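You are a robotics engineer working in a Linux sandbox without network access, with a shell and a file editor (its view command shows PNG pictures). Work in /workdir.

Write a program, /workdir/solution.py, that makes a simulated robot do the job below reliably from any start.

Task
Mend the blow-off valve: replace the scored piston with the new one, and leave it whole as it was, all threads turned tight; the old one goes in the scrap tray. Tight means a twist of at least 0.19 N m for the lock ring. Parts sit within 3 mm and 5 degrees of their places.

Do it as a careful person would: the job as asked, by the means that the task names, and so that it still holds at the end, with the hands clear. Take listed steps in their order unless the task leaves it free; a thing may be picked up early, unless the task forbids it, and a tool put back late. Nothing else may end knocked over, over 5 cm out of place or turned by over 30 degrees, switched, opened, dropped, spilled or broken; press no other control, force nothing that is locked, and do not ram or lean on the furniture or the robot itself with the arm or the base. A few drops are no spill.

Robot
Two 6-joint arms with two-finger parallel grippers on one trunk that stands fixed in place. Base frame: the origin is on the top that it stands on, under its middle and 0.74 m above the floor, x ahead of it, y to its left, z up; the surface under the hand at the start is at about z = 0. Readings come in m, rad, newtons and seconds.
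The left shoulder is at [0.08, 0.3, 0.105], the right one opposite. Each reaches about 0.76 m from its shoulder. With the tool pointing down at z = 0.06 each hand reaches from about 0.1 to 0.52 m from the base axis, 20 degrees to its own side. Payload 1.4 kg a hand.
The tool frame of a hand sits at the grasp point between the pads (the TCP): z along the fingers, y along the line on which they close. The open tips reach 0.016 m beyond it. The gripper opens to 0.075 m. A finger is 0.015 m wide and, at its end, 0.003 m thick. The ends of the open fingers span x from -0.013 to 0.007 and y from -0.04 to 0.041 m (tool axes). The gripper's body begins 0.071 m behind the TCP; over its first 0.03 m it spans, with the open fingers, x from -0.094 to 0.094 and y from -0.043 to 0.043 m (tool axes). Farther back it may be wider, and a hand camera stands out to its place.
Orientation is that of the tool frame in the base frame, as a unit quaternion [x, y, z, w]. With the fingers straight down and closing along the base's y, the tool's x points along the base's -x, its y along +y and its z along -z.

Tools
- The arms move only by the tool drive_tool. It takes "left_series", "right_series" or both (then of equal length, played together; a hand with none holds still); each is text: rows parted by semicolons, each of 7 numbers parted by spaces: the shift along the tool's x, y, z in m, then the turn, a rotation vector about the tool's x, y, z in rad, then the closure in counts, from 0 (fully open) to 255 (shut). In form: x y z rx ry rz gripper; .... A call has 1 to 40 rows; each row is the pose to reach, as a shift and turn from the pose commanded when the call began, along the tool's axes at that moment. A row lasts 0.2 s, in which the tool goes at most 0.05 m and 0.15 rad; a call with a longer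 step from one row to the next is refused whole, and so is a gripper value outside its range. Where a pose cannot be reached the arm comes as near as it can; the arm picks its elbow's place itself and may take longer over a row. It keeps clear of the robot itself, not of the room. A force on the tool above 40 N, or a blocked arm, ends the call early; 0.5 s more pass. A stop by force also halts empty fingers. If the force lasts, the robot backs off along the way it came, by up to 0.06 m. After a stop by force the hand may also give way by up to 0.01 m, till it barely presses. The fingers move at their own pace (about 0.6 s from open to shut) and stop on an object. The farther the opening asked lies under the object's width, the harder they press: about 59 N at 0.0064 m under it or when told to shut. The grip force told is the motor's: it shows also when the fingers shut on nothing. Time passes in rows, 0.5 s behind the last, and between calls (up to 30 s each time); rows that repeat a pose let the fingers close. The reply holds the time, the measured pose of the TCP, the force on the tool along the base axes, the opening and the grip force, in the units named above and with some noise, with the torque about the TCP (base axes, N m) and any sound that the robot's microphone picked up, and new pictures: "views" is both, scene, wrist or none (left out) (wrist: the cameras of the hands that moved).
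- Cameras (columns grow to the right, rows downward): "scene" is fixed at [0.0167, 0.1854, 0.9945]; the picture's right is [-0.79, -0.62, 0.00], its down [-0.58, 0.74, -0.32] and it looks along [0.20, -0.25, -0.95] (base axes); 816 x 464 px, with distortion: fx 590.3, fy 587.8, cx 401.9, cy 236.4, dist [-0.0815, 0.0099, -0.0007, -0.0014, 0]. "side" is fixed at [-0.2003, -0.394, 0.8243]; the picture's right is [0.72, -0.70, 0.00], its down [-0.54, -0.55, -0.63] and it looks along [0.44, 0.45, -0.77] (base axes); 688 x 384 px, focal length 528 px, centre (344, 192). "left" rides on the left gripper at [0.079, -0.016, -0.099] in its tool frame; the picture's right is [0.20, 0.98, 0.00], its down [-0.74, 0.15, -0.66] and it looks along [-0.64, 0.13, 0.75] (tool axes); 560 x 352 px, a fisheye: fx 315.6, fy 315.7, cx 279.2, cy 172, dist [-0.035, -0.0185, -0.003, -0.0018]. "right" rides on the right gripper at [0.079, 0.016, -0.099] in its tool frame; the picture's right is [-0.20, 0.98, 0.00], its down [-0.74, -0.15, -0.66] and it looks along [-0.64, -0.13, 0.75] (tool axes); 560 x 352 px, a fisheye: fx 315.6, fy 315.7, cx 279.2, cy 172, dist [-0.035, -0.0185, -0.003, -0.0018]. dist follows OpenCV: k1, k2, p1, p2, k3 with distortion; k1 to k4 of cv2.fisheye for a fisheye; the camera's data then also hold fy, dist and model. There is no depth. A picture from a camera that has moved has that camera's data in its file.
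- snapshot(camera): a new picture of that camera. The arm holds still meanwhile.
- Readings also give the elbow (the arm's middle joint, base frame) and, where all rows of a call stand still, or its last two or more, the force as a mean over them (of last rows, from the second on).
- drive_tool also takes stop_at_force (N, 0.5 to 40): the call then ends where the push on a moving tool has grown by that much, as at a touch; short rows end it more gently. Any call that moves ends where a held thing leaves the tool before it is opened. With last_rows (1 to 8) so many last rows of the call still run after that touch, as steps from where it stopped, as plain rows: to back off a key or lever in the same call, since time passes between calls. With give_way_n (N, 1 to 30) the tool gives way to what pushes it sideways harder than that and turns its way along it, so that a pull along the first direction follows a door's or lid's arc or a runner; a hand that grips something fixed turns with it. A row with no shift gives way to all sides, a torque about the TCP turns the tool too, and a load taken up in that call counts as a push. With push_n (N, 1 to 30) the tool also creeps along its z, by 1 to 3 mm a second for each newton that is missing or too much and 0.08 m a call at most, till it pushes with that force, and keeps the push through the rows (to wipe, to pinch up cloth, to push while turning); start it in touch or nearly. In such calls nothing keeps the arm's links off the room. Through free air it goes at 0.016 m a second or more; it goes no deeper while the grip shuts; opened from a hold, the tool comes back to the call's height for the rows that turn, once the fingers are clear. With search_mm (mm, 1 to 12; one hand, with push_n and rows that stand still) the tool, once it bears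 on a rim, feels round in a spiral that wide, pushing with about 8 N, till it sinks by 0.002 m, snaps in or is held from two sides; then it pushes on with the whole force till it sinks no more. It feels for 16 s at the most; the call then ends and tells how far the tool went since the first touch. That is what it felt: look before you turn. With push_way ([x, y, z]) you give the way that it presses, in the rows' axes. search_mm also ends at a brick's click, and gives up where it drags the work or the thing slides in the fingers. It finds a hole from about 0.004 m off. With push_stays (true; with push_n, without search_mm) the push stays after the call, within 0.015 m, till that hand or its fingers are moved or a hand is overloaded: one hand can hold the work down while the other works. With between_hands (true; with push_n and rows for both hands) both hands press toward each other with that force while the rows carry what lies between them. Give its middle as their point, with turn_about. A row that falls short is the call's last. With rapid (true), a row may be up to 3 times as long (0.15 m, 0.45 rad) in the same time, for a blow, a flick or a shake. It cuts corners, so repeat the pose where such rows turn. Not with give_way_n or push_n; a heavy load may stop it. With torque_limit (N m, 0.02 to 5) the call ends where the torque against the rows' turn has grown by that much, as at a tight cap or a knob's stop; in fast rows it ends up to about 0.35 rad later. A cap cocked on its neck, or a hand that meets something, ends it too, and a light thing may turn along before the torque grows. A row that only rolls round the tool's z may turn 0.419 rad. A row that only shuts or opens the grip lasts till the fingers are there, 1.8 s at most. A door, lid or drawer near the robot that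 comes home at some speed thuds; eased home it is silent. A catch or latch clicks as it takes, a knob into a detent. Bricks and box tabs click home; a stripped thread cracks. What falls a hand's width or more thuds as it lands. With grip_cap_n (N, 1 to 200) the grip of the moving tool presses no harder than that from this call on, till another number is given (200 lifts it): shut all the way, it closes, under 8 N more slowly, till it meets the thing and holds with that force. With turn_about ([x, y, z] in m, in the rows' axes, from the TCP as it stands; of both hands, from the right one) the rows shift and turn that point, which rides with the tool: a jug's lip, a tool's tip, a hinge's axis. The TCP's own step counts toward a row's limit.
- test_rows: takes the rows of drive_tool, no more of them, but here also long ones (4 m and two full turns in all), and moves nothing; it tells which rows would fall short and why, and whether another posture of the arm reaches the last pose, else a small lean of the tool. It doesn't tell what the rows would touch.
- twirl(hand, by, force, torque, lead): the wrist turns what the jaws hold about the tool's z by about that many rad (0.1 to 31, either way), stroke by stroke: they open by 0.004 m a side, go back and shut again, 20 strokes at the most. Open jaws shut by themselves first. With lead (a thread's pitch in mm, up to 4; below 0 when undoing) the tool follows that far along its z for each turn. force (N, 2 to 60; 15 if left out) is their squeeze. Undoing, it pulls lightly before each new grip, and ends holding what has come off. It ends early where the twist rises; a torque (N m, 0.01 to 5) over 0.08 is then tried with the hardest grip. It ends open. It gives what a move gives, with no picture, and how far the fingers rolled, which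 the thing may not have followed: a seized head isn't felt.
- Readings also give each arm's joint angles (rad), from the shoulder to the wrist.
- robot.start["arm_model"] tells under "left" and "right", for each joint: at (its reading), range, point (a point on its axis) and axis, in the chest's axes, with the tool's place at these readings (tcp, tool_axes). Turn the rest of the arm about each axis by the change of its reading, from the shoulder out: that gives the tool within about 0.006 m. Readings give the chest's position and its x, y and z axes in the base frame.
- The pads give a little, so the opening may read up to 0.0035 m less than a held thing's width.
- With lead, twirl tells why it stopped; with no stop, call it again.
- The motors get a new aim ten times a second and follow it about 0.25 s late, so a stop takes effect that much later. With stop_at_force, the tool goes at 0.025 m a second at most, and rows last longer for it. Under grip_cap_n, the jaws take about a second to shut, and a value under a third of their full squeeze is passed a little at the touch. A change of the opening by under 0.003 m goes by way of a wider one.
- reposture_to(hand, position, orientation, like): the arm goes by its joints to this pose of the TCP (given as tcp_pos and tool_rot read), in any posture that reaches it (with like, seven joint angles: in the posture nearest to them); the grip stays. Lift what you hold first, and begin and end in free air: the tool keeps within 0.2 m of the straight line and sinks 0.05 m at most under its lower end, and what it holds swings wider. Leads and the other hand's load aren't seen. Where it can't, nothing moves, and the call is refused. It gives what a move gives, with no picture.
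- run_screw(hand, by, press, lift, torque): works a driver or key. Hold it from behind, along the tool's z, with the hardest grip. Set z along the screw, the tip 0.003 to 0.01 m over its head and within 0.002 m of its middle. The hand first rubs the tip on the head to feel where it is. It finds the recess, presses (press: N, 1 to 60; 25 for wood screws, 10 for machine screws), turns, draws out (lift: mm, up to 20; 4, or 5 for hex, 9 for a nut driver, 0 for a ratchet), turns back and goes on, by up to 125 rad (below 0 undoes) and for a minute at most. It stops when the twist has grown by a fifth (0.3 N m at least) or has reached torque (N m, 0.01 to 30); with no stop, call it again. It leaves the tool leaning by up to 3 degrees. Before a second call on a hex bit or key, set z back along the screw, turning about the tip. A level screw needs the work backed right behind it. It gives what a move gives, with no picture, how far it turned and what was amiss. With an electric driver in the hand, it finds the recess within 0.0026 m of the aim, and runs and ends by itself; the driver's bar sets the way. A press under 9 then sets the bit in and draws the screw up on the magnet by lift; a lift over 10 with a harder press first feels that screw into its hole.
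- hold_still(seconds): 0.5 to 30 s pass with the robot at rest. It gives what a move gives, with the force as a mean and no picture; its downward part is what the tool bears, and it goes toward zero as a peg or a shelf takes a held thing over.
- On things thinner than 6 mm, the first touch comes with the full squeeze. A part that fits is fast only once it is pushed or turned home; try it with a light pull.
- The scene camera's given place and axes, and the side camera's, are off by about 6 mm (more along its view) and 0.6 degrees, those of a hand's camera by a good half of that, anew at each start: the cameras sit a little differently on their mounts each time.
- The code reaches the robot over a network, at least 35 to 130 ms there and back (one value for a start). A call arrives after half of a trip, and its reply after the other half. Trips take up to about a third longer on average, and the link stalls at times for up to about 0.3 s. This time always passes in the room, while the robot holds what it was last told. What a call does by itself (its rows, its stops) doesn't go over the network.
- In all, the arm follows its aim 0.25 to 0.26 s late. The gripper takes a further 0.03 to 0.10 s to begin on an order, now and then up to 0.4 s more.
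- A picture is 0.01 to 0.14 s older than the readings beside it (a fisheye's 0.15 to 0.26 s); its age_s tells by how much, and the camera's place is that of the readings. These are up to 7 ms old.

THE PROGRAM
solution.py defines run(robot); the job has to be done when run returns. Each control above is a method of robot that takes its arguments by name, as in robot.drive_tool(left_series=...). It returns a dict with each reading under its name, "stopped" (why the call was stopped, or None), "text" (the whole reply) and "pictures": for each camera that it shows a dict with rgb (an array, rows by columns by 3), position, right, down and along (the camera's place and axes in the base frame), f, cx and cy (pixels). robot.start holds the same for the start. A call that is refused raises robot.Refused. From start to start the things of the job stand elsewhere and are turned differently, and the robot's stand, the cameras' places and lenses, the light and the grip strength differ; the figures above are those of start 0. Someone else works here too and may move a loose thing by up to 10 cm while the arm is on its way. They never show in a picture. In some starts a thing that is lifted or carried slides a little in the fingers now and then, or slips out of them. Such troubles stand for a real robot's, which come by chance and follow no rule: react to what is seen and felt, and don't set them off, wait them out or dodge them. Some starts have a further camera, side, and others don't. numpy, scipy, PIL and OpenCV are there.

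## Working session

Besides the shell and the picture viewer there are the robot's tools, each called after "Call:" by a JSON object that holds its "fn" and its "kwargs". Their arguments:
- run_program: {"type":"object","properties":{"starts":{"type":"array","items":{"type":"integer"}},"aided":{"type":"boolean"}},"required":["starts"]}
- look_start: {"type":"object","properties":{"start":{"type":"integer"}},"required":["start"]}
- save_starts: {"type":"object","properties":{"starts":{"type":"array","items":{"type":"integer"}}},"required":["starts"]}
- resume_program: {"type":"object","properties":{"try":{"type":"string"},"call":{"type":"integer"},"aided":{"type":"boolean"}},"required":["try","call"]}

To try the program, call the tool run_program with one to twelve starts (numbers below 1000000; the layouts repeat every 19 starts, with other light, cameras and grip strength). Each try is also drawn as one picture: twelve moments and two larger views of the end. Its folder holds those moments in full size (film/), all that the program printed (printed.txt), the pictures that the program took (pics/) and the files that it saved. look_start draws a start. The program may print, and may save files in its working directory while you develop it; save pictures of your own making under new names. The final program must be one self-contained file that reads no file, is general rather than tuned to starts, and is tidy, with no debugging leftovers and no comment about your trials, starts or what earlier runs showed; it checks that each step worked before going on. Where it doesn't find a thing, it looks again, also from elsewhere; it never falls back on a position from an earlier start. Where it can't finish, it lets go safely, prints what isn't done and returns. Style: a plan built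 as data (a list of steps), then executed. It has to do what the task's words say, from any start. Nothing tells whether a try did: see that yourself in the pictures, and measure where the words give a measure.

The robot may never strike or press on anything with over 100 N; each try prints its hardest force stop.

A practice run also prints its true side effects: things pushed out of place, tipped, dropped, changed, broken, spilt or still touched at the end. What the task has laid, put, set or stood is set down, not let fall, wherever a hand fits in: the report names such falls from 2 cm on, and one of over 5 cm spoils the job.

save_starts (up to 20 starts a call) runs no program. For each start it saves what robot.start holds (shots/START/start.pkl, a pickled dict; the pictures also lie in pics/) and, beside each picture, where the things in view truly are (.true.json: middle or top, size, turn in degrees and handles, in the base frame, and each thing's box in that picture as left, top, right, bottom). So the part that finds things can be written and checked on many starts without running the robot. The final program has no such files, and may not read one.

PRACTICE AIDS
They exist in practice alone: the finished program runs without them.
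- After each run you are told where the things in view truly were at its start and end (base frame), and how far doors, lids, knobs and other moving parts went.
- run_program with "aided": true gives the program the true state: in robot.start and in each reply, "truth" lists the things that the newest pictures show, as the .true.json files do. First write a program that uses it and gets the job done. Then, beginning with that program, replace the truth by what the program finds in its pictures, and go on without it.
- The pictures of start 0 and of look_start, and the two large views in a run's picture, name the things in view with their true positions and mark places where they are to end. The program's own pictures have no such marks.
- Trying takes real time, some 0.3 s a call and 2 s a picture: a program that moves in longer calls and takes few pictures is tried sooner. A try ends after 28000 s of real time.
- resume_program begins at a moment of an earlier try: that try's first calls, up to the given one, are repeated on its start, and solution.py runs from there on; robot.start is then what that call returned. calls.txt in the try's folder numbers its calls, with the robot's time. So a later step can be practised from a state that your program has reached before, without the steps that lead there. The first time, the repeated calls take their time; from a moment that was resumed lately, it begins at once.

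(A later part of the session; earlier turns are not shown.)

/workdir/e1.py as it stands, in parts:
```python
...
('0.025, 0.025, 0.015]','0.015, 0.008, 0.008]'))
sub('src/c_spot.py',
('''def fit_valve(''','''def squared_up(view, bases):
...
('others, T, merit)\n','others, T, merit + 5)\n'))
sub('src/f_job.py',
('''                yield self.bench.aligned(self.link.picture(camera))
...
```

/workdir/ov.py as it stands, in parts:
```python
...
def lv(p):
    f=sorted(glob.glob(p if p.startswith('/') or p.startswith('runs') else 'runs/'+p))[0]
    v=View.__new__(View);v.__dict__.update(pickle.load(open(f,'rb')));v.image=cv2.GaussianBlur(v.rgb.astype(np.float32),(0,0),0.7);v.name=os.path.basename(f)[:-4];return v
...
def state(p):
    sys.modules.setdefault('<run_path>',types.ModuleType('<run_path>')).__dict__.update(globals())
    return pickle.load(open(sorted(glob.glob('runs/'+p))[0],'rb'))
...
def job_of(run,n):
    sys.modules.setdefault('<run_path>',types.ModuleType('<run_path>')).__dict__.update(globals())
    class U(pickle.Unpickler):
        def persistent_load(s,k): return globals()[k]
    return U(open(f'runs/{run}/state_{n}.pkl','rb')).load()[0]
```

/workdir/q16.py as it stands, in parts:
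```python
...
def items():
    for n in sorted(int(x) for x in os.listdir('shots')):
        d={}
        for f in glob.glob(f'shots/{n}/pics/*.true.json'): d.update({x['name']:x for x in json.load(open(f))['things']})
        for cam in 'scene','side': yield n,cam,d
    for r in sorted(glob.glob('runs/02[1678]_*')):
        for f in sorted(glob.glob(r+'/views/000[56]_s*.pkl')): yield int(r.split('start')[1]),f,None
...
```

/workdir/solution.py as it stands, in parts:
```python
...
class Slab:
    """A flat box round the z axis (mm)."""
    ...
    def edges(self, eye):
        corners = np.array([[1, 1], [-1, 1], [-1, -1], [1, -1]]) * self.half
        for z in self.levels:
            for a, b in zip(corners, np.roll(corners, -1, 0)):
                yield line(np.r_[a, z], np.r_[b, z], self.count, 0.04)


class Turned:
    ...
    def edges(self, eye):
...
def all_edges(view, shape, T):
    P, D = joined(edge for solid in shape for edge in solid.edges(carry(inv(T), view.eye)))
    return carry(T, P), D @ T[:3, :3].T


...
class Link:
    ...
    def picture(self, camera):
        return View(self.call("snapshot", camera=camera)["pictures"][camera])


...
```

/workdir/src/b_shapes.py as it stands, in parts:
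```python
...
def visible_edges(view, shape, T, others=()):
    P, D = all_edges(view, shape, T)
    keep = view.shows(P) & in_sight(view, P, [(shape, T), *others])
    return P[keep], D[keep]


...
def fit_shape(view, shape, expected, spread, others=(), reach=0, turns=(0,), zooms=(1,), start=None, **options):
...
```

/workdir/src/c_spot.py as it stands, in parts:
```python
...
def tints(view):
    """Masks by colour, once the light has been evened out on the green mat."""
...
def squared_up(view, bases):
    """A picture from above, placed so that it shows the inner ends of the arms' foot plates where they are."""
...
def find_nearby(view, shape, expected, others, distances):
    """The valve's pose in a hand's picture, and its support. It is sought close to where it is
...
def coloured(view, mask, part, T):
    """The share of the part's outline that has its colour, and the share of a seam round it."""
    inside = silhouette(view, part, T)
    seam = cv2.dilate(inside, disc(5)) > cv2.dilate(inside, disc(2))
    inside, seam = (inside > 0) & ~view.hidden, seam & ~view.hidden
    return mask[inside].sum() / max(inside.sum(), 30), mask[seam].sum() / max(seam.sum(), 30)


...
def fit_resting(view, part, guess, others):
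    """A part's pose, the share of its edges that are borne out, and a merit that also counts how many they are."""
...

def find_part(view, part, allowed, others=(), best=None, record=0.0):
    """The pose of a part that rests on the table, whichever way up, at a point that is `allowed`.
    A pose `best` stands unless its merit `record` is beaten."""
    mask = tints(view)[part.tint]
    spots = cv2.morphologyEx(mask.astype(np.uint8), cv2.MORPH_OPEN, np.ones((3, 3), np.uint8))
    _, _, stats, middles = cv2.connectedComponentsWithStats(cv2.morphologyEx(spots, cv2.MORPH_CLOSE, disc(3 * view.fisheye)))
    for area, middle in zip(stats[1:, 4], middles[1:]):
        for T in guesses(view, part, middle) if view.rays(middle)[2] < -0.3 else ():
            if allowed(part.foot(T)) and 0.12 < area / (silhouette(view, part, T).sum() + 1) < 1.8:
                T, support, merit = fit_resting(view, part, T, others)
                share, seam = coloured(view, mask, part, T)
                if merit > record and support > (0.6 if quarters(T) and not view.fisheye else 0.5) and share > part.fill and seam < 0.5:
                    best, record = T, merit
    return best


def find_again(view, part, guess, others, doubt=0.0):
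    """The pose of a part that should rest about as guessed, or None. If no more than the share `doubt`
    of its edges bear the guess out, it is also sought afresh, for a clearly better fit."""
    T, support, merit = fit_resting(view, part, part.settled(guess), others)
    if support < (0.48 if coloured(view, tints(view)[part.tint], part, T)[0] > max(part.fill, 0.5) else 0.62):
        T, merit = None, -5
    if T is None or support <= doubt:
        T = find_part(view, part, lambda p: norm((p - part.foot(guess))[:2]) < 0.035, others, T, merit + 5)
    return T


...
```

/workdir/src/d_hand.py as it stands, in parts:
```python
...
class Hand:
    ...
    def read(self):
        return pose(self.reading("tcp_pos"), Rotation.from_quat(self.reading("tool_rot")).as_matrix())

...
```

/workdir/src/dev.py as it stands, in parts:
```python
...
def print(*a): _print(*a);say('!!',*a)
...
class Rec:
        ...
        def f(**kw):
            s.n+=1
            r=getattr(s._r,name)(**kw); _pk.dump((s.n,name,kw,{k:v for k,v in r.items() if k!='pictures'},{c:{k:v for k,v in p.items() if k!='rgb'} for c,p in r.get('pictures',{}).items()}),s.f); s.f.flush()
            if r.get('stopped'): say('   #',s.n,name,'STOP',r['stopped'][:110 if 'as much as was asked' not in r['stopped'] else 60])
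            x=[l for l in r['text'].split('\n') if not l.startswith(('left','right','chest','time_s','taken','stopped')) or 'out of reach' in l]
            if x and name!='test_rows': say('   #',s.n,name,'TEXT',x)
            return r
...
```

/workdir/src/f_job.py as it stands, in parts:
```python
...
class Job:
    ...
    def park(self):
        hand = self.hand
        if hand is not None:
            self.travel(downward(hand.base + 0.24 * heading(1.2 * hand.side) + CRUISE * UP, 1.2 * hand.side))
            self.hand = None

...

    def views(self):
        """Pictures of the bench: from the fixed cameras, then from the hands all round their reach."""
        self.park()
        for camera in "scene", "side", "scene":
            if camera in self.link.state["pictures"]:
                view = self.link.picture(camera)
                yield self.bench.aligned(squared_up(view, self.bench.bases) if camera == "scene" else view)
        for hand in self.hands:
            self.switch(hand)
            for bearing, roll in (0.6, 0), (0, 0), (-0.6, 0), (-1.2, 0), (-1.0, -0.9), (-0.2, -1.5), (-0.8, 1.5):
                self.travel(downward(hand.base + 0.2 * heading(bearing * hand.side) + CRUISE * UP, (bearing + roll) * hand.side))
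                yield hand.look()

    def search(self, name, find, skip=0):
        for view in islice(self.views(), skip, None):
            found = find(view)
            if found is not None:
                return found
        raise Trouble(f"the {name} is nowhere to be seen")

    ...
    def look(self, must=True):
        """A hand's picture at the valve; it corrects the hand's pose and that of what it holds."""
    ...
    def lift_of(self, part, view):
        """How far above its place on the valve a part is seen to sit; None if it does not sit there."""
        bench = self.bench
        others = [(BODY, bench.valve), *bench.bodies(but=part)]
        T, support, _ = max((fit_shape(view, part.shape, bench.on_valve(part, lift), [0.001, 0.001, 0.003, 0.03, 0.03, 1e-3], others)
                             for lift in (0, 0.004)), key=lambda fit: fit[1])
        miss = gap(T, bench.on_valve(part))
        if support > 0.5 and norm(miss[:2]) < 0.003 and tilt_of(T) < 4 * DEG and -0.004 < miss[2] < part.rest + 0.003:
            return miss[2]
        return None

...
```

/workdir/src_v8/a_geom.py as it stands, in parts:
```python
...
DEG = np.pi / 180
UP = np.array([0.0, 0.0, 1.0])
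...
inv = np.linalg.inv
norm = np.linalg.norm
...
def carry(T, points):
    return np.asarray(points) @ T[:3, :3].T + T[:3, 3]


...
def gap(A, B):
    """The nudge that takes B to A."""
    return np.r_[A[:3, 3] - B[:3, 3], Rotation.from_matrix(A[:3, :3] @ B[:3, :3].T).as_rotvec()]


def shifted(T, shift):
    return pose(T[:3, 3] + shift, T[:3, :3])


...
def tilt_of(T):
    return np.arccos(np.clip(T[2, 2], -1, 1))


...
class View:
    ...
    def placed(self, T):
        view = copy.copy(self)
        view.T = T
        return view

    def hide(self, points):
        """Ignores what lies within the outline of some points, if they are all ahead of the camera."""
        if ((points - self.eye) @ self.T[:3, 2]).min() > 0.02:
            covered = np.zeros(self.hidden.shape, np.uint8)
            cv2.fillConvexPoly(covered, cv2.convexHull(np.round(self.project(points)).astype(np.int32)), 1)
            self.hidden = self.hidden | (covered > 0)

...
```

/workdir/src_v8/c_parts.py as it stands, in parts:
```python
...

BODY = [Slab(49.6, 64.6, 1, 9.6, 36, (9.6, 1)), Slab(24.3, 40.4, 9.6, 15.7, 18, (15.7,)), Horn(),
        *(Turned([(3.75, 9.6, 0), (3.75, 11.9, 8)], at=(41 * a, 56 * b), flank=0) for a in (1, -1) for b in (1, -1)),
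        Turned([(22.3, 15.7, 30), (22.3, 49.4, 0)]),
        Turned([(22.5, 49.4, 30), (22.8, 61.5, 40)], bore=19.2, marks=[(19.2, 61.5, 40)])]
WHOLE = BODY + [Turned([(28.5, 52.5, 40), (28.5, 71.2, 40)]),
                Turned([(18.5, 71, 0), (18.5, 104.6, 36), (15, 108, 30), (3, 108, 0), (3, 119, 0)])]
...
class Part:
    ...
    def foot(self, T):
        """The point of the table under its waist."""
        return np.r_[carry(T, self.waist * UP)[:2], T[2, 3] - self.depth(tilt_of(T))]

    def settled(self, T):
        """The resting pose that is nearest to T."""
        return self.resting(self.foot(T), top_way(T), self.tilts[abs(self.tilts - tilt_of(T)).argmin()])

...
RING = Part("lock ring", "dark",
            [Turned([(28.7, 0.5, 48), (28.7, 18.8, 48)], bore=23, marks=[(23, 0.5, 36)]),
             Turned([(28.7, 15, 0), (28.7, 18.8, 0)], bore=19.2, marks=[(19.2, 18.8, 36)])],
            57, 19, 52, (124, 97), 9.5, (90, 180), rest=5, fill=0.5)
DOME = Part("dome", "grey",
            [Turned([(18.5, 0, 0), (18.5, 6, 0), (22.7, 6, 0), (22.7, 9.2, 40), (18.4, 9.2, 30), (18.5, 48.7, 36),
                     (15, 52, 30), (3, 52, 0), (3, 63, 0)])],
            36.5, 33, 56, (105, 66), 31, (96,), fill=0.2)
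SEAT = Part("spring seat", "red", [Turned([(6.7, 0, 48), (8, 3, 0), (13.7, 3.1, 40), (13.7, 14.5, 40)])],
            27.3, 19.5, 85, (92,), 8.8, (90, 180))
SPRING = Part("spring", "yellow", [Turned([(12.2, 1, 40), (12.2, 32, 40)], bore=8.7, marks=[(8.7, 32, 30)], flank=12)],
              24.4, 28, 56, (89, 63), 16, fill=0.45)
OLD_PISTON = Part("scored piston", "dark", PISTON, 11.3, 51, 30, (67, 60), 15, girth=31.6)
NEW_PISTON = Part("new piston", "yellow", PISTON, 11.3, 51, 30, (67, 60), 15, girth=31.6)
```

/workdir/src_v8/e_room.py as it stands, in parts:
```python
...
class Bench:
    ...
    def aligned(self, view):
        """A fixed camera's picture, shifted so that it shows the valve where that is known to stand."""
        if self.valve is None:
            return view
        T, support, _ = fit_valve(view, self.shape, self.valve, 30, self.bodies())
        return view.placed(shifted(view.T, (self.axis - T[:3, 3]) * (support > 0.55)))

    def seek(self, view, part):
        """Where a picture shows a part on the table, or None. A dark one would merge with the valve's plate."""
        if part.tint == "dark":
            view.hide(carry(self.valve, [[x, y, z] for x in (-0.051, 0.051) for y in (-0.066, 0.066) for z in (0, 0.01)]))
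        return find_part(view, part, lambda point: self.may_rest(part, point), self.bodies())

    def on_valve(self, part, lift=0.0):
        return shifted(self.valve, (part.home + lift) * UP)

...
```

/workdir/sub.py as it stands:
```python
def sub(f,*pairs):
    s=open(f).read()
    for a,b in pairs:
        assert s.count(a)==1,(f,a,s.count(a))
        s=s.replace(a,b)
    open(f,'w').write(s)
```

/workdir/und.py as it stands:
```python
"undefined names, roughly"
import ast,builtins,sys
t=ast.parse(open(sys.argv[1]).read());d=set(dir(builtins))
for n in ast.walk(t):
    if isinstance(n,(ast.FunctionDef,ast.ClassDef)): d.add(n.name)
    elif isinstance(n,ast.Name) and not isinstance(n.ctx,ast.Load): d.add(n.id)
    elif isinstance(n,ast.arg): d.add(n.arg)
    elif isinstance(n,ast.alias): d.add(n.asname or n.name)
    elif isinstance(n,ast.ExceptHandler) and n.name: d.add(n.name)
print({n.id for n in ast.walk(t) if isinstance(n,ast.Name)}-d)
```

View /workdir/v/m.png

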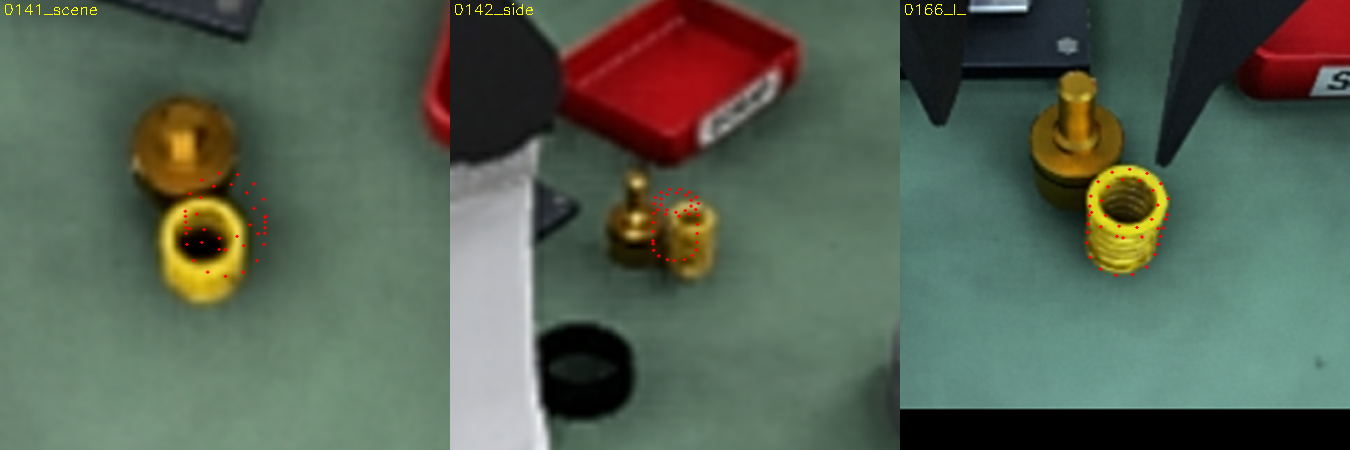

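```bash
cd /workdir && cat > q29.py <<'E'
"lift_of: positives and negatives"
from ov import *
from multiprocessing import Pool
B={p.name:p for p in (RING,DOME,SEAT,SPRING,OLD_PISTON,NEW_PISTON)}
ORDER=[NEW_PISTON,SPRING,SEAT,DOME,RING]
def measure(v,part,stack):
    others=[(BODY,v.V)]+[(p.shape,shifted(v.V,p.home*UP)) for p in stack]
    at=lambda lift:shifted(v.V,(part.home+lift)*UP)
    T,s,_=max((fit_shape(v,part.shape,at(l),[0.001,0.001,0.003,0.03,0.03,1e-3],others) for l in (0,0.004)),key=lambda f:f[1])
    m=gap(T,at(0));ok=norm(m[:2])<0.003 and tilt_of(T)<4*DEG and -0.004<m[2]<part.rest+0.003
    top=shifted(T,(part.height-0.002)*UP);a=np.arange(24)*np.pi/12
    return s,ok,len(visible_edges(v,part.shape,T,others)[0]),coloured(v,tints(v)[part.tint],part,T)[0]
def one(f):
    cv2.setNumThreads(1);v=lv(f);tcp=(v.T@inv(v.mount))[:3,3]
    if norm((tcp-v.V[:3,3])[:2])>0.012 or tcp[2]<0.1: return []
    stack=[B[n] for n in v.stack];others=[(p.shape,shifted(v.V,p.home*UP)) for p in stack]
    T,s=find_nearby(v,WHOLE if RING in stack else BODY,v.V,others,())
    if s<0.65: return []
    v=v.placed(v.V@inv(T)@v.T);out=[]
    if stack: out.append((stack[-1].name,True,f,tcp[2],*measure(v,stack[-1],stack[:-1])))
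    for p in [OLD_PISTON,NEW_PISTON] if not stack else ORDER[len(stack):len(stack)+1]: out.append((p.name,False,f,tcp[2],*measure(v,p,stack)))
    return out
if __name__=='__main__':
    fs=sorted(glob.glob('runs/021_*/views/*_[lr]_.pkl')+glob.glob('runs/02[78]_*/views/*_[lr]_.pkl')+glob.glob('runs/03[23]*/views/*_[lr]_.pkl'))
    with Pool(2) as p: R=sum(p.map(one,fs,20),[])
    pickle.dump(R,open('q29.pkl','wb'))
    for n in B:
        for pos in True,False:
            S=[r for r in R if r[0]==n and r[1]==pos]
            if S: print(n,pos,len(S),'ok',sum(r[5] for r in S),'support',np.percentile([r[4] for r in S],[0,3,10,50,90,97,100]),'colour',np.percentile([r[7] for r in S],[0,3,50,97,100]))
E
time timeout 570 python3 q29.py
```

```text
lock ring True 111 ok 111 support [0.66 0.69 0.73 0.79 0.82 0.83 0.84] colour [0.54 0.55 0.59 0.62 0.65]
lock ring False 78 ok 63 support [0.26 0.28 0.32 0.38 0.42 0.45 0.47] colour [0.07 0.08 0.09 0.21 0.34]
dome True 78 ok 78 support [0.67 0.69 0.7  0.75 0.78 0.79 0.8 ] colour [0.49 0.71 0.78 0.82 0.86]
dome False 129 ok 50 support [0.25 0.3  0.32 0.35 0.39 0.42 0.45] colour [0.   0.   0.01 0.02 0.02]
spring seat True 129 ok 129 support [0.33 0.77 0.79 0.82 0.84 0.85 0.85] colour [0.   0.93 0.95 0.96 0.96]
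spring seat False 76 ok 63 support [0.23 0.25 0.26 0.34 0.43 0.48 0.55] colour [0.   0.   0.   0.   0.94]
spring True 76 ok 75 support [0.5  0.76 0.79 0.82 0.83 0.84 0.85] colour [0.27 0.68 0.87 0.99 1.  ]
spring False 74 ok 32 support [0.23 0.27 0.29 0.34 0.41 0.45 0.82] colour [0.   0.   0.   0.7  0.85]
scored piston True 41 ok 37 support [0.42 0.57 0.57 0.64 0.7  0.72 0.73] colour [0.38 0.81 0.85 0.86 0.88]
scored piston False 14 ok 6 support [0.38 0.38 0.39 0.45 0.51 0.53 0.54] colour [0.6  0.6  0.65 0.75 0.76]
new piston True 33 ok 33 support [0.75 0.76 0.77 0.8  0.82 0.82 0.83] colour [0.48 0.55 0.71 0.74 0.75]
new piston False 14 ok 6 support [0.38 0.38 0.39 0.45 0.51 0.53 0.54] colour [0. 0. 0. 0. 0.]
real	1m43.669s
user	3m2.165s
sys	0m17.062s
```

```bash
cd /workdir && cat > q30.py <<'E'
import re,glob,numpy as np
T=[];F=[]
for f in glob.glob('runs/028_*/out.txt')+glob.glob('runs/03[23]*/out.txt'):
    L=open(f).read().split('\n');tries=[]
    for i,l in enumerate(L):
        m=re.match(r'\s+try (\S+) merit (\S+) tilt (\S+) way (\S+)',l)
        if m: tries.append([float(x) for x in m.groups()]);continue
        m=re.match(r"\s+found (.*) \(array\(\[(.*)\]\), 'tilt (\S+) way (\S+)'",l)
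        if m:
            p=np.array([float(x) for x in m[2].split(',')]);t=re.search(r'\[\s*(-?\d+)\s+(-?\d+)',L[i+1]);mine=[x for x in tries if x[2]==float(m[3]) and x[3]==float(m[4])]
            if t and mine: (T if np.hypot(p[0]-int(t[1]),p[1]-int(t[2]))<45 else F).append((mine[0][1],m[1]))
            elif t and tries and np.hypot(p[0]-int(t[1]),p[1]-int(t[2]))>45: F.append((-1,m[1]))
        tries=[]
print(len(T),sorted(T)[:25]);print(sorted(F))
E
python3 q30.py
```

```text
492 [(7.0, 'dome'), (7.0, 'lock ring'), (7.0, 'new piston'), (8.0, 'lock ring'), (9.0, 'lock ring'), (9.0, 'lock ring'), (11.0, 'dome'), (12.0, 'spring seat'), (14.0, 'dome'), (15.0, 'dome'), (15.0, 'spring seat'), (17.0, 'new piston'), (17.0, 'scored piston'), (18.0, 'scored piston'), (18.0, 'spring seat'), (18.0, 'spring seat'), (19.0, 'dome'), (19.0, 'dome'), (19.0, 'dome'), (20.0, 'dome'), (21.0, 'dome'), (22.0, 'dome'), (22.0, 'scored piston'), (23.0, 'new piston'), (23.0, 'spring seat')]
[(-1, 'lock ring'), (-1, 'lock ring'), (-1, 'lock ring'), (-1, 'scored piston'), (-1, 'scored piston'), (4.0, 'spring'), (5.0, 'dome'), (5.0, 'scored piston'), (6.0, 'dome'), (6.0, 'dome'), (6.0, 'scored piston'), (6.0, 'spring seat'), (6.0, 'spring seat'), (7.0, 'dome'), (7.0, 'dome'), (8.0, 'scored piston'), (12.0, 'spring seat'), (14.0, 'scored piston'), (15.0, 'lock ring'), (17.0, 'spring'), (18.0, 'lock ring'), (18.0, 'spring'), (25.0, 'spring seat'), (32.0, 'lock ring'), (32.0, 'lock ring'), (32.0, 'lock ring'), (32.0, 'spring'), (32.0, 'spring'), (33.0, 'lock ring'), (35.0, 'lock ring'), (41.0, 'lock ring'), (41.0, 'lock ring')]
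```

```bash
cd /workdir && cat > e2.py <<'E'
from sub import sub
sub('src/a_geom.py',
('self.hidden = self.hidden | (covered > 0)','self.hidden = self.hidden | (cv2.dilate(covered, None) > 0)'))
sub('src/c_spot.py',
('''def find_part(view, part, allowed, others=(), best=None, record=0.0):
    """The pose of a part that rests on the table, whichever way up, at a point that is `allowed`.
    A pose `best` stands unless its merit `record` is beaten."""
''','''def find_part(view, part, allowed, others=(), best=None, record=8):
    """The pose of a part that rests on the table, whichever way up, at a point that is `allowed`.
    The pose `best` stands unless the merit `record` is beaten."""
'''),
('''    """The pose of a part that should rest about as guessed, or None. If no more than the share `doubt`
    of its edges bear the guess out, it is also sought afresh, for a clearly better fit."""
    T, support, merit = fit_resting(view, part, part.settled(guess), others)
    if support < (0.48 if coloured(view, tints(view)[part.tint], part, T)[0] > max(part.fill, 0.5) else 0.62):
        T, merit = None, -5
''','''    """The pose of a part that should rest about as guessed, or None. In a shadow its colour makes up for
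    missing edges. If no more than the share `doubt` of them bear the guess out, a better fit is sought."""
    T, support, merit = fit_resting(view, part, part.settled(guess), others)
    if support < np.interp(coloured(view, tints(view)[part.tint], part, T)[0], (0.45, 0.55, 0.85, 0.95), (0.62, 0.48, 0.48, 0.35)):
        T, merit = None, 0
'''),
('others, T, merit + 5)','others, T, max(merit + 5, 8))'))
sub('src/e_room.py',
('''or None. A dark one would merge with the valve's plate."""
        if part.tint == "dark":
            view.hide(carry(self.valve, [[x, y, z] for x in (-0.051, 0.051) for y in (-0.066, 0.066) for z in (0, 0.01)]))
''','''or None. Things of its tint are hidden, as they would merge with it."""
        alike = [(other.shape, T) for other, T in self.loose.items() if other.tint == part.tint]
        for shape, T in alike + [(PLATE, self.valve)] * (part.tint == "dark"):
            view.hide(all_edges(view, shape, T)[0])
'''))
sub('src/c_parts.py',
('''BODY = [Slab(49.6, 64.6, 1, 9.6, 36, (9.6, 1)), Slab(24.3''','''PLATE = [Slab(49.6, 64.6, 1, 9.6, 36, (9.6, 1))]
BODY = [*PLATE, Slab(24.3'''))
sub('src/f_job.py',
('''    def views(self):
        """Pictures of the bench: from the fixed cameras, then from the hands all round their reach."""
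        self.park()
        for camera in "scene", "side", "scene":
            if camera in self.link.state["pictures"]:
                view = self.link.picture(camera)
                yield self.bench.aligned(squared_up(view, self.bench.bases) if camera == "scene" else view)
''','''    def overview(self):
        return self.bench.aligned(squared_up(self.link.picture("scene"), self.bench.bases))

    def views(self):
        """Pictures of the bench: from the fixed cameras, then again and from the hands as these go all round their reach."""
        self.park()
        yield self.overview()
        yield self.bench.aligned(self.link.picture("side")) if "side" in self.link.state["pictures"] else self.overview()
'''),
('''                yield hand.look()
''','''                yield self.overview()
                yield hand.look()
'''),
('''        miss = gap(T, bench.on_valve(part))
        if support > 0.5 and norm''','''        miss = gap(T, bench.on_valve(part))
        seen = support > 0.55 and coloured(view, tints(view)[part.tint], part, T)[0] > part.fill / 2
        if seen and norm'''))
E
python3 e2.py && sh fin.sh && python3 und.py solution.py && python3 sm2.py && cat > q31.py <<'E'
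from ov import *
for run,st,n,part in ('033_start2031',None,141,SPRING),('033_start2027',None,160,DOME),('033_start2028',None,85,RING):
    kept=sorted(int(f.split('_')[-1][:-4]) for f in glob.glob(f'runs/{run}/state_*.pkl'));j=job_of(run,max(k for k in kept if k<n));b=j.bench
    v=lv(f'{run}/views/%04d_*'%n);v=v if v.fisheye else b.aligned(squared_up(v,b.bases));b.stack=[p for p in b.stack if p is not part]
    T=b.seek(v,part);print(run,None if T is None else (part.foot(T),tilt_of(T)/DEG))
v=lv('033_start2028/views/0114_*');print(find_again(v,RING,v.loose['lock ring'],[])[:3,3])
v=lv('033_start2028/views/0093_*');print(find_again(v,RING,v.loose['lock ring'],[]))
E
python3 q31.py
```

```text
set()
[0.17 0.08 0.  ] [ 0.15 -0.11 -0.  ] [array([ 0.3, -0.1], dtype=float32), array([0.33, 0.24], dtype=float32)] [0.16 0.2  0.  ] left
[ 0.15 -0.11 -0.  ]
[0.21 0.03 0.  ] [ 0.2  -0.16 -0.  ] [array([ 0.4 , -0.16], dtype=float32), array([0.41, 0.26], dtype=float32)] [0.15 0.14 0.  ] left
[ 0.2  -0.16 -0.  ]
033_start2031 (array([ 0.19,  0.01, -0.  ]), np.float64(0.5426704127652304))
033_start2027 None
033_start2028 (array([ 0.17, -0.04, -0.  ]), np.float64(0.5013940857999205))
[0.17 0.01 0.  ]
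None
```

```bash
cd /workdir && cp -r src src_v9 && cp solution.py final_v3.py && python3 und.py solution.py && wc solution.py && ls
```

```text
set()
 1648  9609 76430 solution.py
D.pkl
a1.py
a2.py
a3.py
a4.py
a5.py
a6.py
a7.py
a8.py
a9.py
bundle.py
cov.py
cov0.pkl
cov0.txt
cov1.pkl
cov1.txt
e1.py
e2.py
errm.py
ev.py
exp.py
exp10.py
exp11.py
exp12.py
exp13.py
exp14.py
exp15.py
exp16.py
exp17.py
fin.sh
final_v1.py
final_v2.py
final_v3.py
finger.pkl
finger2.pkl
fingerfit.py
fingerfit2.py
geo.py
jl.py
kin.py
lg.py
lib0.py
mc.py
mk.sh
mont.py
mv.py
ov.py
pics
pr1.py
pr2.py
q1.py
q10.pkl
q10.py
q11.py
q12.py
q12_0.txt
q12_1.txt
q13.py
q14.py
q15.py
q16.pkl
q16.py
q17.py
q18.py
q19.py
q2.py
q20.py
q21.py
q22.pkl
q22.py
q23.py
q24.pkl
q24.py
q25.pkl
q25.py
q26.py
q27.py
q28.py
q29.pkl
q29.py
q3.pkl
q3.py
q30.py
q31.py
q4.py
q5.py
q6.py
q7.py
q8.py
q9.py
runs
shots
sm.py
sm2.py
solution.py
src
src_v1
src_v2
src_v3
src_v4
src_v5
src_v6
src_v7
src_v8
src_v9
start0
sub.py
t1.py
t2.py
t3.py
t4.py
t5.py
t6.py
t7.py
t8.py
t9.py
t_scene.py
tl.py
tl2.py
und.py
v
valvefit.py
vb.py
views.pkl
views2.pkl
vis.py
```

Call:
{"fn": "run_program", "kwargs": {"starts": [3001,3002,3003,3004,3005,3006,3007,3008,3009,3010,3011,3012]}}

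```text
start 3001: the program ran to its end; ended at 650 s after 412 calls; force stops 0; side effects: none; picture: runs/034_start3001/film.png
truly, at the start (base frame, m): new piston middle [0.261, 0.246, 0.027], turned 80.0 degrees; valve dome middle [0.215, 0.13, 0.088], turned -90.0 degrees; lock ring middle [0.215, 0.13, 0.062], turned -90.0 degrees; scrap top [0.2, -0.06, 0.004], turned -90.0 degrees; leaflet middle [0.461, 0.195, 0.133], turned -80.0 degrees; aerosol can middle [0.63, -0.43, 0.098], turned -76.0 degrees; scrap tray middle [0.2, -0.06, 0.015], turned -90.0 degrees
truly, at the end (base frame, m): new piston middle [0.215, 0.13, 0.057], turned 47.0 degrees; valve dome middle [0.215, 0.13, 0.088], turned -90.0 degrees; lock ring middle [0.215, 0.13, 0.062], turned -139.0 degrees; scored piston middle [0.202, -0.059, 0.031], turned -107.0 degrees; scrap top [0.2, -0.06, 0.004], turned -90.0 degrees
The lock ring is home, at a twist of 0.97 N m as read.
The valve is whole again with the new piston; the scored one is in the scrap tray.

start 3002: the program ran to its end; ended at 721 s after 424 calls; force stops 0; side effects: none; picture: runs/034_start3002/film.png
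truly, at the start (base frame, m): new piston middle [0.289, 0.124, 0.027], turned 101.0 degrees; valve dome middle [0.215, -0.02, 0.088], turned -90.0 degrees; lock ring middle [0.215, -0.02, 0.062], turned -90.0 degrees; scrap top [0.2, -0.21, 0.004], turned -90.0 degrees; scrap tray middle [0.2, -0.21, 0.015], turned -90.0 degrees; leaflet middle [0.487, -0.004, 0.133], turned -99.0 degrees; sealed tub middle [0.63, 0.53, 0.025], turned -104.0 degrees; aerosol can middle [0.63, -0.58, 0.098], turned -76.0 degrees
truly, at the end (base frame, m): new piston middle [0.215, -0.02, 0.057], turned 74.0 degrees; piston spring middle [0.215, -0.02, 0.072], turned -91.0 degrees; spring seat middle [0.215, -0.02, 0.093], turned -90.0 degrees; valve dome middle [0.215, -0.02, 0.088], turned -99.0 degrees; lock ring middle [0.215, -0.02, 0.062], turned -128.0 degrees; scored piston middle [0.202, -0.206, 0.031], turned -118.0 degrees; scrap top [0.2, -0.21, 0.004], turned -90.0 degrees; scrap tray middle [0.2, -0.21, 0.015], turned -90.0 degrees
put_on (dome): the dome is not where it should be
The lock ring is home, at a twist of 0.80 N m as read.
The valve is whole again with the new piston; the scored one is in the scrap tray.

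start 3003: the program ran to its end; ended at 676 s after 415 calls; force stops 0; side effects: none; picture: runs/034_start3003/film.png
truly, at the start (base frame, m): new piston middle [0.161, 0.202, 0.027], turned 36.0 degrees; valve dome middle [0.165, 0.08, 0.088], turned -90.0 degrees; lock ring middle [0.165, 0.08, 0.062], turned -90.0 degrees; scrap top [0.15, -0.11, 0.004], turned -90.0 degrees; leaflet middle [0.405, 0.094, 0.133], turned -95.0 degrees; aerosol can middle [0.58, -0.48, 0.098], turned -76.0 degrees; scrap tray middle [0.15, -0.11, 0.015], turned -90.0 degrees; sealed tub middle [0.58, 0.63, 0.025], turned -104.0 degrees
truly, at the end (base frame, m): new piston middle [0.165, 0.08, 0.057], turned -19.0 degrees; valve dome middle [0.165, 0.08, 0.088], turned -90.0 degrees; lock ring middle [0.165, 0.08, 0.062], turned -137.0 degrees; scored piston middle [0.154, -0.109, 0.031], turned -69.0 degrees; scrap top [0.15, -0.11, 0.004], turned -90.0 degrees; scrap tray middle [0.15, -0.11, 0.015], turned -90.0 degrees; aerosol can middle [0.58, -0.48, 0.098], turned -76.0 degrees
The lock ring is home, at a twist of 0.78 N m as read.
The valve is whole again with the new piston; the scored one is in the scrap tray.

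start 3004: the program ran to its end; ended at 713 s after 417 calls; force stops 0; side effects: none; picture: runs/034_start3004/film.png
truly, at the start (base frame, m): new piston middle [0.199, 0.097, 0.027], turned -77.0 degrees; valve dome middle [0.215, -0.02, 0.088], turned -90.0 degrees; lock ring middle [0.215, -0.02, 0.062], turned -90.0 degrees; scrap top [0.2, -0.21, 0.004], turned -90.0 degrees; scrap tray middle [0.2, -0.21, 0.015], turned -90.0 degrees; leaflet middle [0.412, 0.019, 0.133], turned -89.0 degrees; sealed tub middle [0.63, 0.53, 0.025], turned -104.0 degrees; aerosol can middle [0.63, -0.58, 0.098], turned -76.0 degrees
truly, at the end (base frame, m): new piston middle [0.215, -0.02, 0.057], turned -86.0 degrees; valve dome middle [0.215, -0.021, 0.088], turned -91.0 degrees; lock ring middle [0.215, -0.02, 0.062], turned -129.0 degrees; scored piston middle [0.203, -0.21, 0.031], turned -118.0 degrees; scrap top [0.2, -0.21, 0.004], turned -90.0 degrees; scrap tray middle [0.2, -0.21, 0.015], turned -90.0 degrees
The lock ring is home, at a twist of 0.81 N m as read.
The valve is whole again with the new piston; the scored one is in the scrap tray.

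start 3005: the program ran to its end; ended at 757 s after 464 calls; force stops 0; side effects: none; picture: runs/034_start3005/film.png
truly, at the start (base frame, m): new piston middle [0.3, 0.238, 0.027], turned -85.0 degrees; valve dome middle [0.315, 0.03, 0.088], turned -90.0 degrees; lock ring middle [0.315, 0.03, 0.062], turned -90.0 degrees; scrap top [0.3, -0.16, 0.004], turned -90.0 degrees; scrap tray middle [0.3, -0.16, 0.015], turned -90.0 degrees; leaflet middle [0.529, 0.032, 0.133], turned -94.0 degrees; aerosol can middle [0.73, -0.53, 0.098], turned -76.0 degrees; sealed tub middle [0.73, 0.58, 0.025], turned -104.0 degrees
truly, at the end (base frame, m): new piston middle [0.315, 0.03, 0.057], turned -117.0 degrees; valve dome middle [0.314, 0.03, 0.088], turned -90.0 degrees; lock ring middle [0.315, 0.03, 0.062], turned -139.0 degrees; scored piston middle [0.298, -0.159, 0.031], turned -43.0 degrees; scrap top [0.3, -0.16, 0.004], turned -90.0 degrees; scrap tray middle [0.3, -0.16, 0.015], turned -90.0 degrees
The lock ring is home, at a twist of 0.87 N m as read.
The valve is whole again with the new piston; the scored one is in the scrap tray.

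start 3006: the program ran to its end; ended at 858 s after 479 calls; force stops 0; side effects: none; picture: runs/034_start3006/film.png
truly, at the start (base frame, m): new piston middle [0.23, 0.165, 0.027], turned -103.0 degrees; valve dome middle [0.265, 0.03, 0.088], turned -90.0 degrees; lock ring middle [0.265, 0.03, 0.062], turned -90.0 degrees; scrap top [0.25, -0.16, 0.004], turned -90.0 degrees; scrap tray middle [0.25, -0.16, 0.015], turned -90.0 degrees; leaflet middle [0.492, 0.149, 0.133], turned -76.0 degrees; aerosol can middle [0.68, -0.53, 0.098], turned -76.0 degrees
truly, at the end (base frame, m): valve dome middle [0.264, 0.03, 0.088], turned -90.0 degrees; lock ring middle [0.265, 0.03, 0.062], turned -122.0 degrees; scored piston middle [0.25, -0.157, 0.031], turned -76.0 degrees; scrap top [0.25, -0.16, 0.004], turned -90.0 degrees; scrap tray middle [0.25, -0.16, 0.015], turned -90.0 degrees
scrap (scored piston): stopped in row 10 (right hand): the held thing left the tool; the commanded pose is now the measured one
put_on (new piston): stopped in row 4 (left hand): the held thing left the tool; the commanded pose is now the measured one
screw_on (lock ring): stopped in row 4 (left hand): the held thing left the tool; the commanded pose is now the measured one
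screw_on (lock ring): the fingers have shut on nothing
The lock ring is home, at a twist of 0.75 N m as read.
The valve is whole again with the new piston; the scored one is in the scrap tray.

start 3007: the program ran to its end; ended at 681 s after 403 calls; force stops 0; side effects: none; picture: runs/034_start3007/film.png
truly, at the start (base frame, m): new piston middle [0.143, 0.118, 0.027], turned -168.0 degrees; valve dome middle [0.265, 0.13, 0.088], turned -90.0 degrees; lock ring middle [0.265, 0.13, 0.062], turned -90.0 degrees; scrap top [0.25, -0.06, 0.004], turned -90.0 degrees; leaflet middle [0.531, 0.139, 0.133], turned -88.0 degrees; scrap tray middle [0.25, -0.06, 0.015], turned -90.0 degrees; aerosol can middle [0.68, -0.43, 0.098], turned -76.0 degrees
truly, at the end (base frame, m): new piston middle [0.265, 0.13, 0.057], turned -142.0 degrees; valve dome middle [0.265, 0.131, 0.088], turned -93.0 degrees; lock ring middle [0.265, 0.13, 0.062], turned -135.0 degrees; scored piston middle [0.252, -0.059, 0.031], turned -112.0 degrees; scrap top [0.25, -0.06, 0.004], turned -90.0 degrees
The lock ring is home, at a twist of 0.81 N m as read.
The valve is whole again with the new piston; the scored one is in the scrap tray.

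start 3008: the program ran to its end; ended at 714 s after 427 calls; force stops 0; side effects: none; picture: runs/034_start3008/film.png
truly, at the start (base frame, m): new piston middle [0.149, 0.136, 0.027], turned -44.0 degrees; valve dome middle [0.215, 0.03, 0.088], turned -90.0 degrees; lock ring middle [0.215, 0.03, 0.062], turned -90.0 degrees; scrap top [0.2, -0.16, 0.004], turned -90.0 degrees; scrap tray middle [0.2, -0.16, 0.015], turned -90.0 degrees; leaflet middle [0.494, 0.046, 0.133], turned -90.0 degrees; aerosol can middle [0.63, -0.53, 0.098], turned -76.0 degrees; sealed tub middle [0.63, 0.58, 0.025], turned -104.0 degrees
truly, at the end (base frame, m): new piston middle [0.215, 0.03, 0.057], turned -44.0 degrees; valve dome middle [0.216, 0.03, 0.088], turned -90.0 degrees; lock ring middle [0.215, 0.03, 0.062], turned -138.0 degrees; scored piston middle [0.201, -0.156, 0.031], turned 154.0 degrees; scrap top [0.2, -0.16, 0.004], turned -90.0 degrees; scrap tray middle [0.2, -0.16, 0.015], turned -90.0 degrees
The lock ring is home, at a twist of 0.58 N m as read.
The valve is whole again with the new piston; the scored one is in the scrap tray.

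start 3009: the program ran to its end; ended at 692 s after 416 calls; force stops 0; side effects: none; picture: runs/034_start3009/film.png
truly, at the start (base frame, m): new piston middle [0.408, 0.214, 0.027], turned -144.0 degrees; valve dome middle [0.315, 0.13, 0.088], turned -90.0 degrees; lock ring middle [0.315, 0.13, 0.062], turned -90.0 degrees; scrap top [0.3, -0.06, 0.004], turned -90.0 degrees; leaflet middle [0.585, 0.181, 0.133], turned -94.0 degrees; scrap tray middle [0.3, -0.06, 0.015], turned -90.0 degrees; aerosol can middle [0.73, -0.43, 0.098], turned -76.0 degrees
truly, at the end (base frame, m): new piston middle [0.315, 0.13, 0.057], turned -164.0 degrees; valve dome middle [0.315, 0.131, 0.088], turned -90.0 degrees; lock ring middle [0.315, 0.13, 0.062], turned -132.0 degrees; scored piston middle [0.301, -0.057, 0.031], turned -44.0 degrees; scrap top [0.3, -0.06, 0.004], turned -90.0 degrees
The lock ring is home, at a twist of 0.69 N m as read.
The valve is whole again with the new piston; the scored one is in the scrap tray.

start 3010: the program ran to its end; ended at 718 s after 429 calls; force stops 0; side effects: none; picture: runs/034_start3010/film.png
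truly, at the start (base frame, m): new piston middle [0.363, 0.029, 0.027], turned -30.0 degrees; valve dome middle [0.265, 0.08, 0.088], turned -90.0 degrees; lock ring middle [0.265, 0.08, 0.062], turned -90.0 degrees; scrap top [0.25, -0.11, 0.004], turned -90.0 degrees; leaflet middle [0.532, 0.154, 0.133], turned -83.0 degrees; scrap tray middle [0.25, -0.11, 0.015], turned -90.0 degrees; aerosol can middle [0.68, -0.48, 0.098], turned -76.0 degrees; sealed tub middle [0.68, 0.63, 0.025], turned -104.0 degrees
truly, at the end (base frame, m): new piston middle [0.265, 0.08, 0.057], turned -36.0 degrees; valve dome middle [0.265, 0.08, 0.088], turned -90.0 degrees; lock ring middle [0.265, 0.08, 0.062], turned -138.0 degrees; scored piston middle [0.25, -0.109, 0.031], turned -168.0 degrees; scrap top [0.25, -0.11, 0.004], turned -90.0 degrees
scrap (scored piston): stopped in row 10 (left hand): the held thing left the tool; the commanded pose is now the measured one
The lock ring is home, at a twist of 0.59 N m as read.
The valve is whole again with the new piston; the scored one is in the scrap tray.

start 3011: the program ran to its end; ended at 803 s after 462 calls; force stops 0; side effects: none; picture: runs/034_start3011/film.png
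truly, at the start (base frame, m): new piston middle [0.328, 0.117, 0.027], turned -143.0 degrees; valve dome middle [0.315, -0.07, 0.088], turned -90.0 degrees; lock ring middle [0.315, -0.07, 0.062], turned -90.0 degrees; scrap top [0.3, -0.26, 0.004], turned -90.0 degrees; scrap tray middle [0.3, -0.26, 0.015], turned -90.0 degrees; leaflet middle [0.541, -0.071, 0.133], turned -86.0 degrees; sealed tub middle [0.73, 0.48, 0.025], turned -104.0 degrees
truly, at the end (base frame, m): new piston middle [0.315, -0.07, 0.057], turned 92.0 degrees; piston spring middle [0.315, -0.07, 0.072], turned -91.0 degrees; valve dome middle [0.315, -0.07, 0.088], turned -91.0 degrees; lock ring middle [0.315, -0.07, 0.062], turned -142.0 degrees; scored piston middle [0.299, -0.257, 0.031], turned -122.0 degrees; scrap top [0.3, -0.26, 0.004], turned -90.0 degrees; scrap tray middle [0.3, -0.26, 0.015], turned -90.0 degrees
lay_aside (dome): the dome slid in the fingers
The lock ring is home, at a twist of 0.62 N m as read.
The valve is whole again with the new piston; the scored one is in the scrap tray.

start 3012: the program ran to its end; ended at 788 s after 522 calls; force stops 0; side effects: none; picture: runs/034_start3012/film.png
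truly, at the start (base frame, m): new piston middle [0.14, 0.243, 0.027], turned 153.0 degrees; valve dome middle [0.315, 0.08, 0.088], turned -90.0 degrees; lock ring middle [0.315, 0.08, 0.062], turned -90.0 degrees; scrap top [0.3, -0.11, 0.004], turned -90.0 degrees; scrap tray middle [0.3, -0.11, 0.015], turned -90.0 degrees; leaflet middle [0.544, 0.092, 0.133], turned -95.0 degrees; aerosol can middle [0.73, -0.48, 0.098], turned -76.0 degrees
truly, at the end (base frame, m): new piston middle [0.315, 0.08, 0.057], turned 175.0 degrees; valve dome middle [0.315, 0.081, 0.088], turned -92.0 degrees; lock ring middle [0.315, 0.08, 0.062], turned -136.0 degrees; scored piston middle [0.297, -0.108, 0.031], turned -23.0 degrees; scrap top [0.3, -0.11, 0.004], turned -90.0 degrees
The lock ring is home, at a twist of 0.73 N m as read.
The valve is whole again with the new piston; the scored one is in the scrap tray.
```

```bash
cd /workdir && ls runs/034_start3006 runs/034_start3006/film && cat runs/034_start3006/printed.txt && wc -l runs/034_start3006/calls.txt && ls runs/034_start3006/pics | wc -l
```

```text
runs/034_start3006:
calls.txt
film
film.png
pics
printed.txt
solution.py

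runs/034_start3006/film:
00_0s.png
01_14s.png
02_65s.png
03_120s.png
04_175s.png
05_249s.png
06_316s.png
07_426s.png
08_559s.png
09_644s.png
10_758s.png
11_858s.png
scrap (scored piston): stopped in row 10 (right hand): the held thing left the tool; the commanded pose is now the measured one
put_on (new piston): stopped in row 4 (left hand): the held thing left the tool; the commanded pose is now the measured one
screw_on (lock ring): stopped in row 4 (left hand): the held thing left the tool; the commanded pose is now the measured one
screw_on (lock ring): the fingers have shut on nothing
The lock ring is home, at a twist of 0.75 N m as read.
The valve is whole again with the new piston; the scored one is in the scrap tray.
479 runs/034_start3006/calls.txt
268
```

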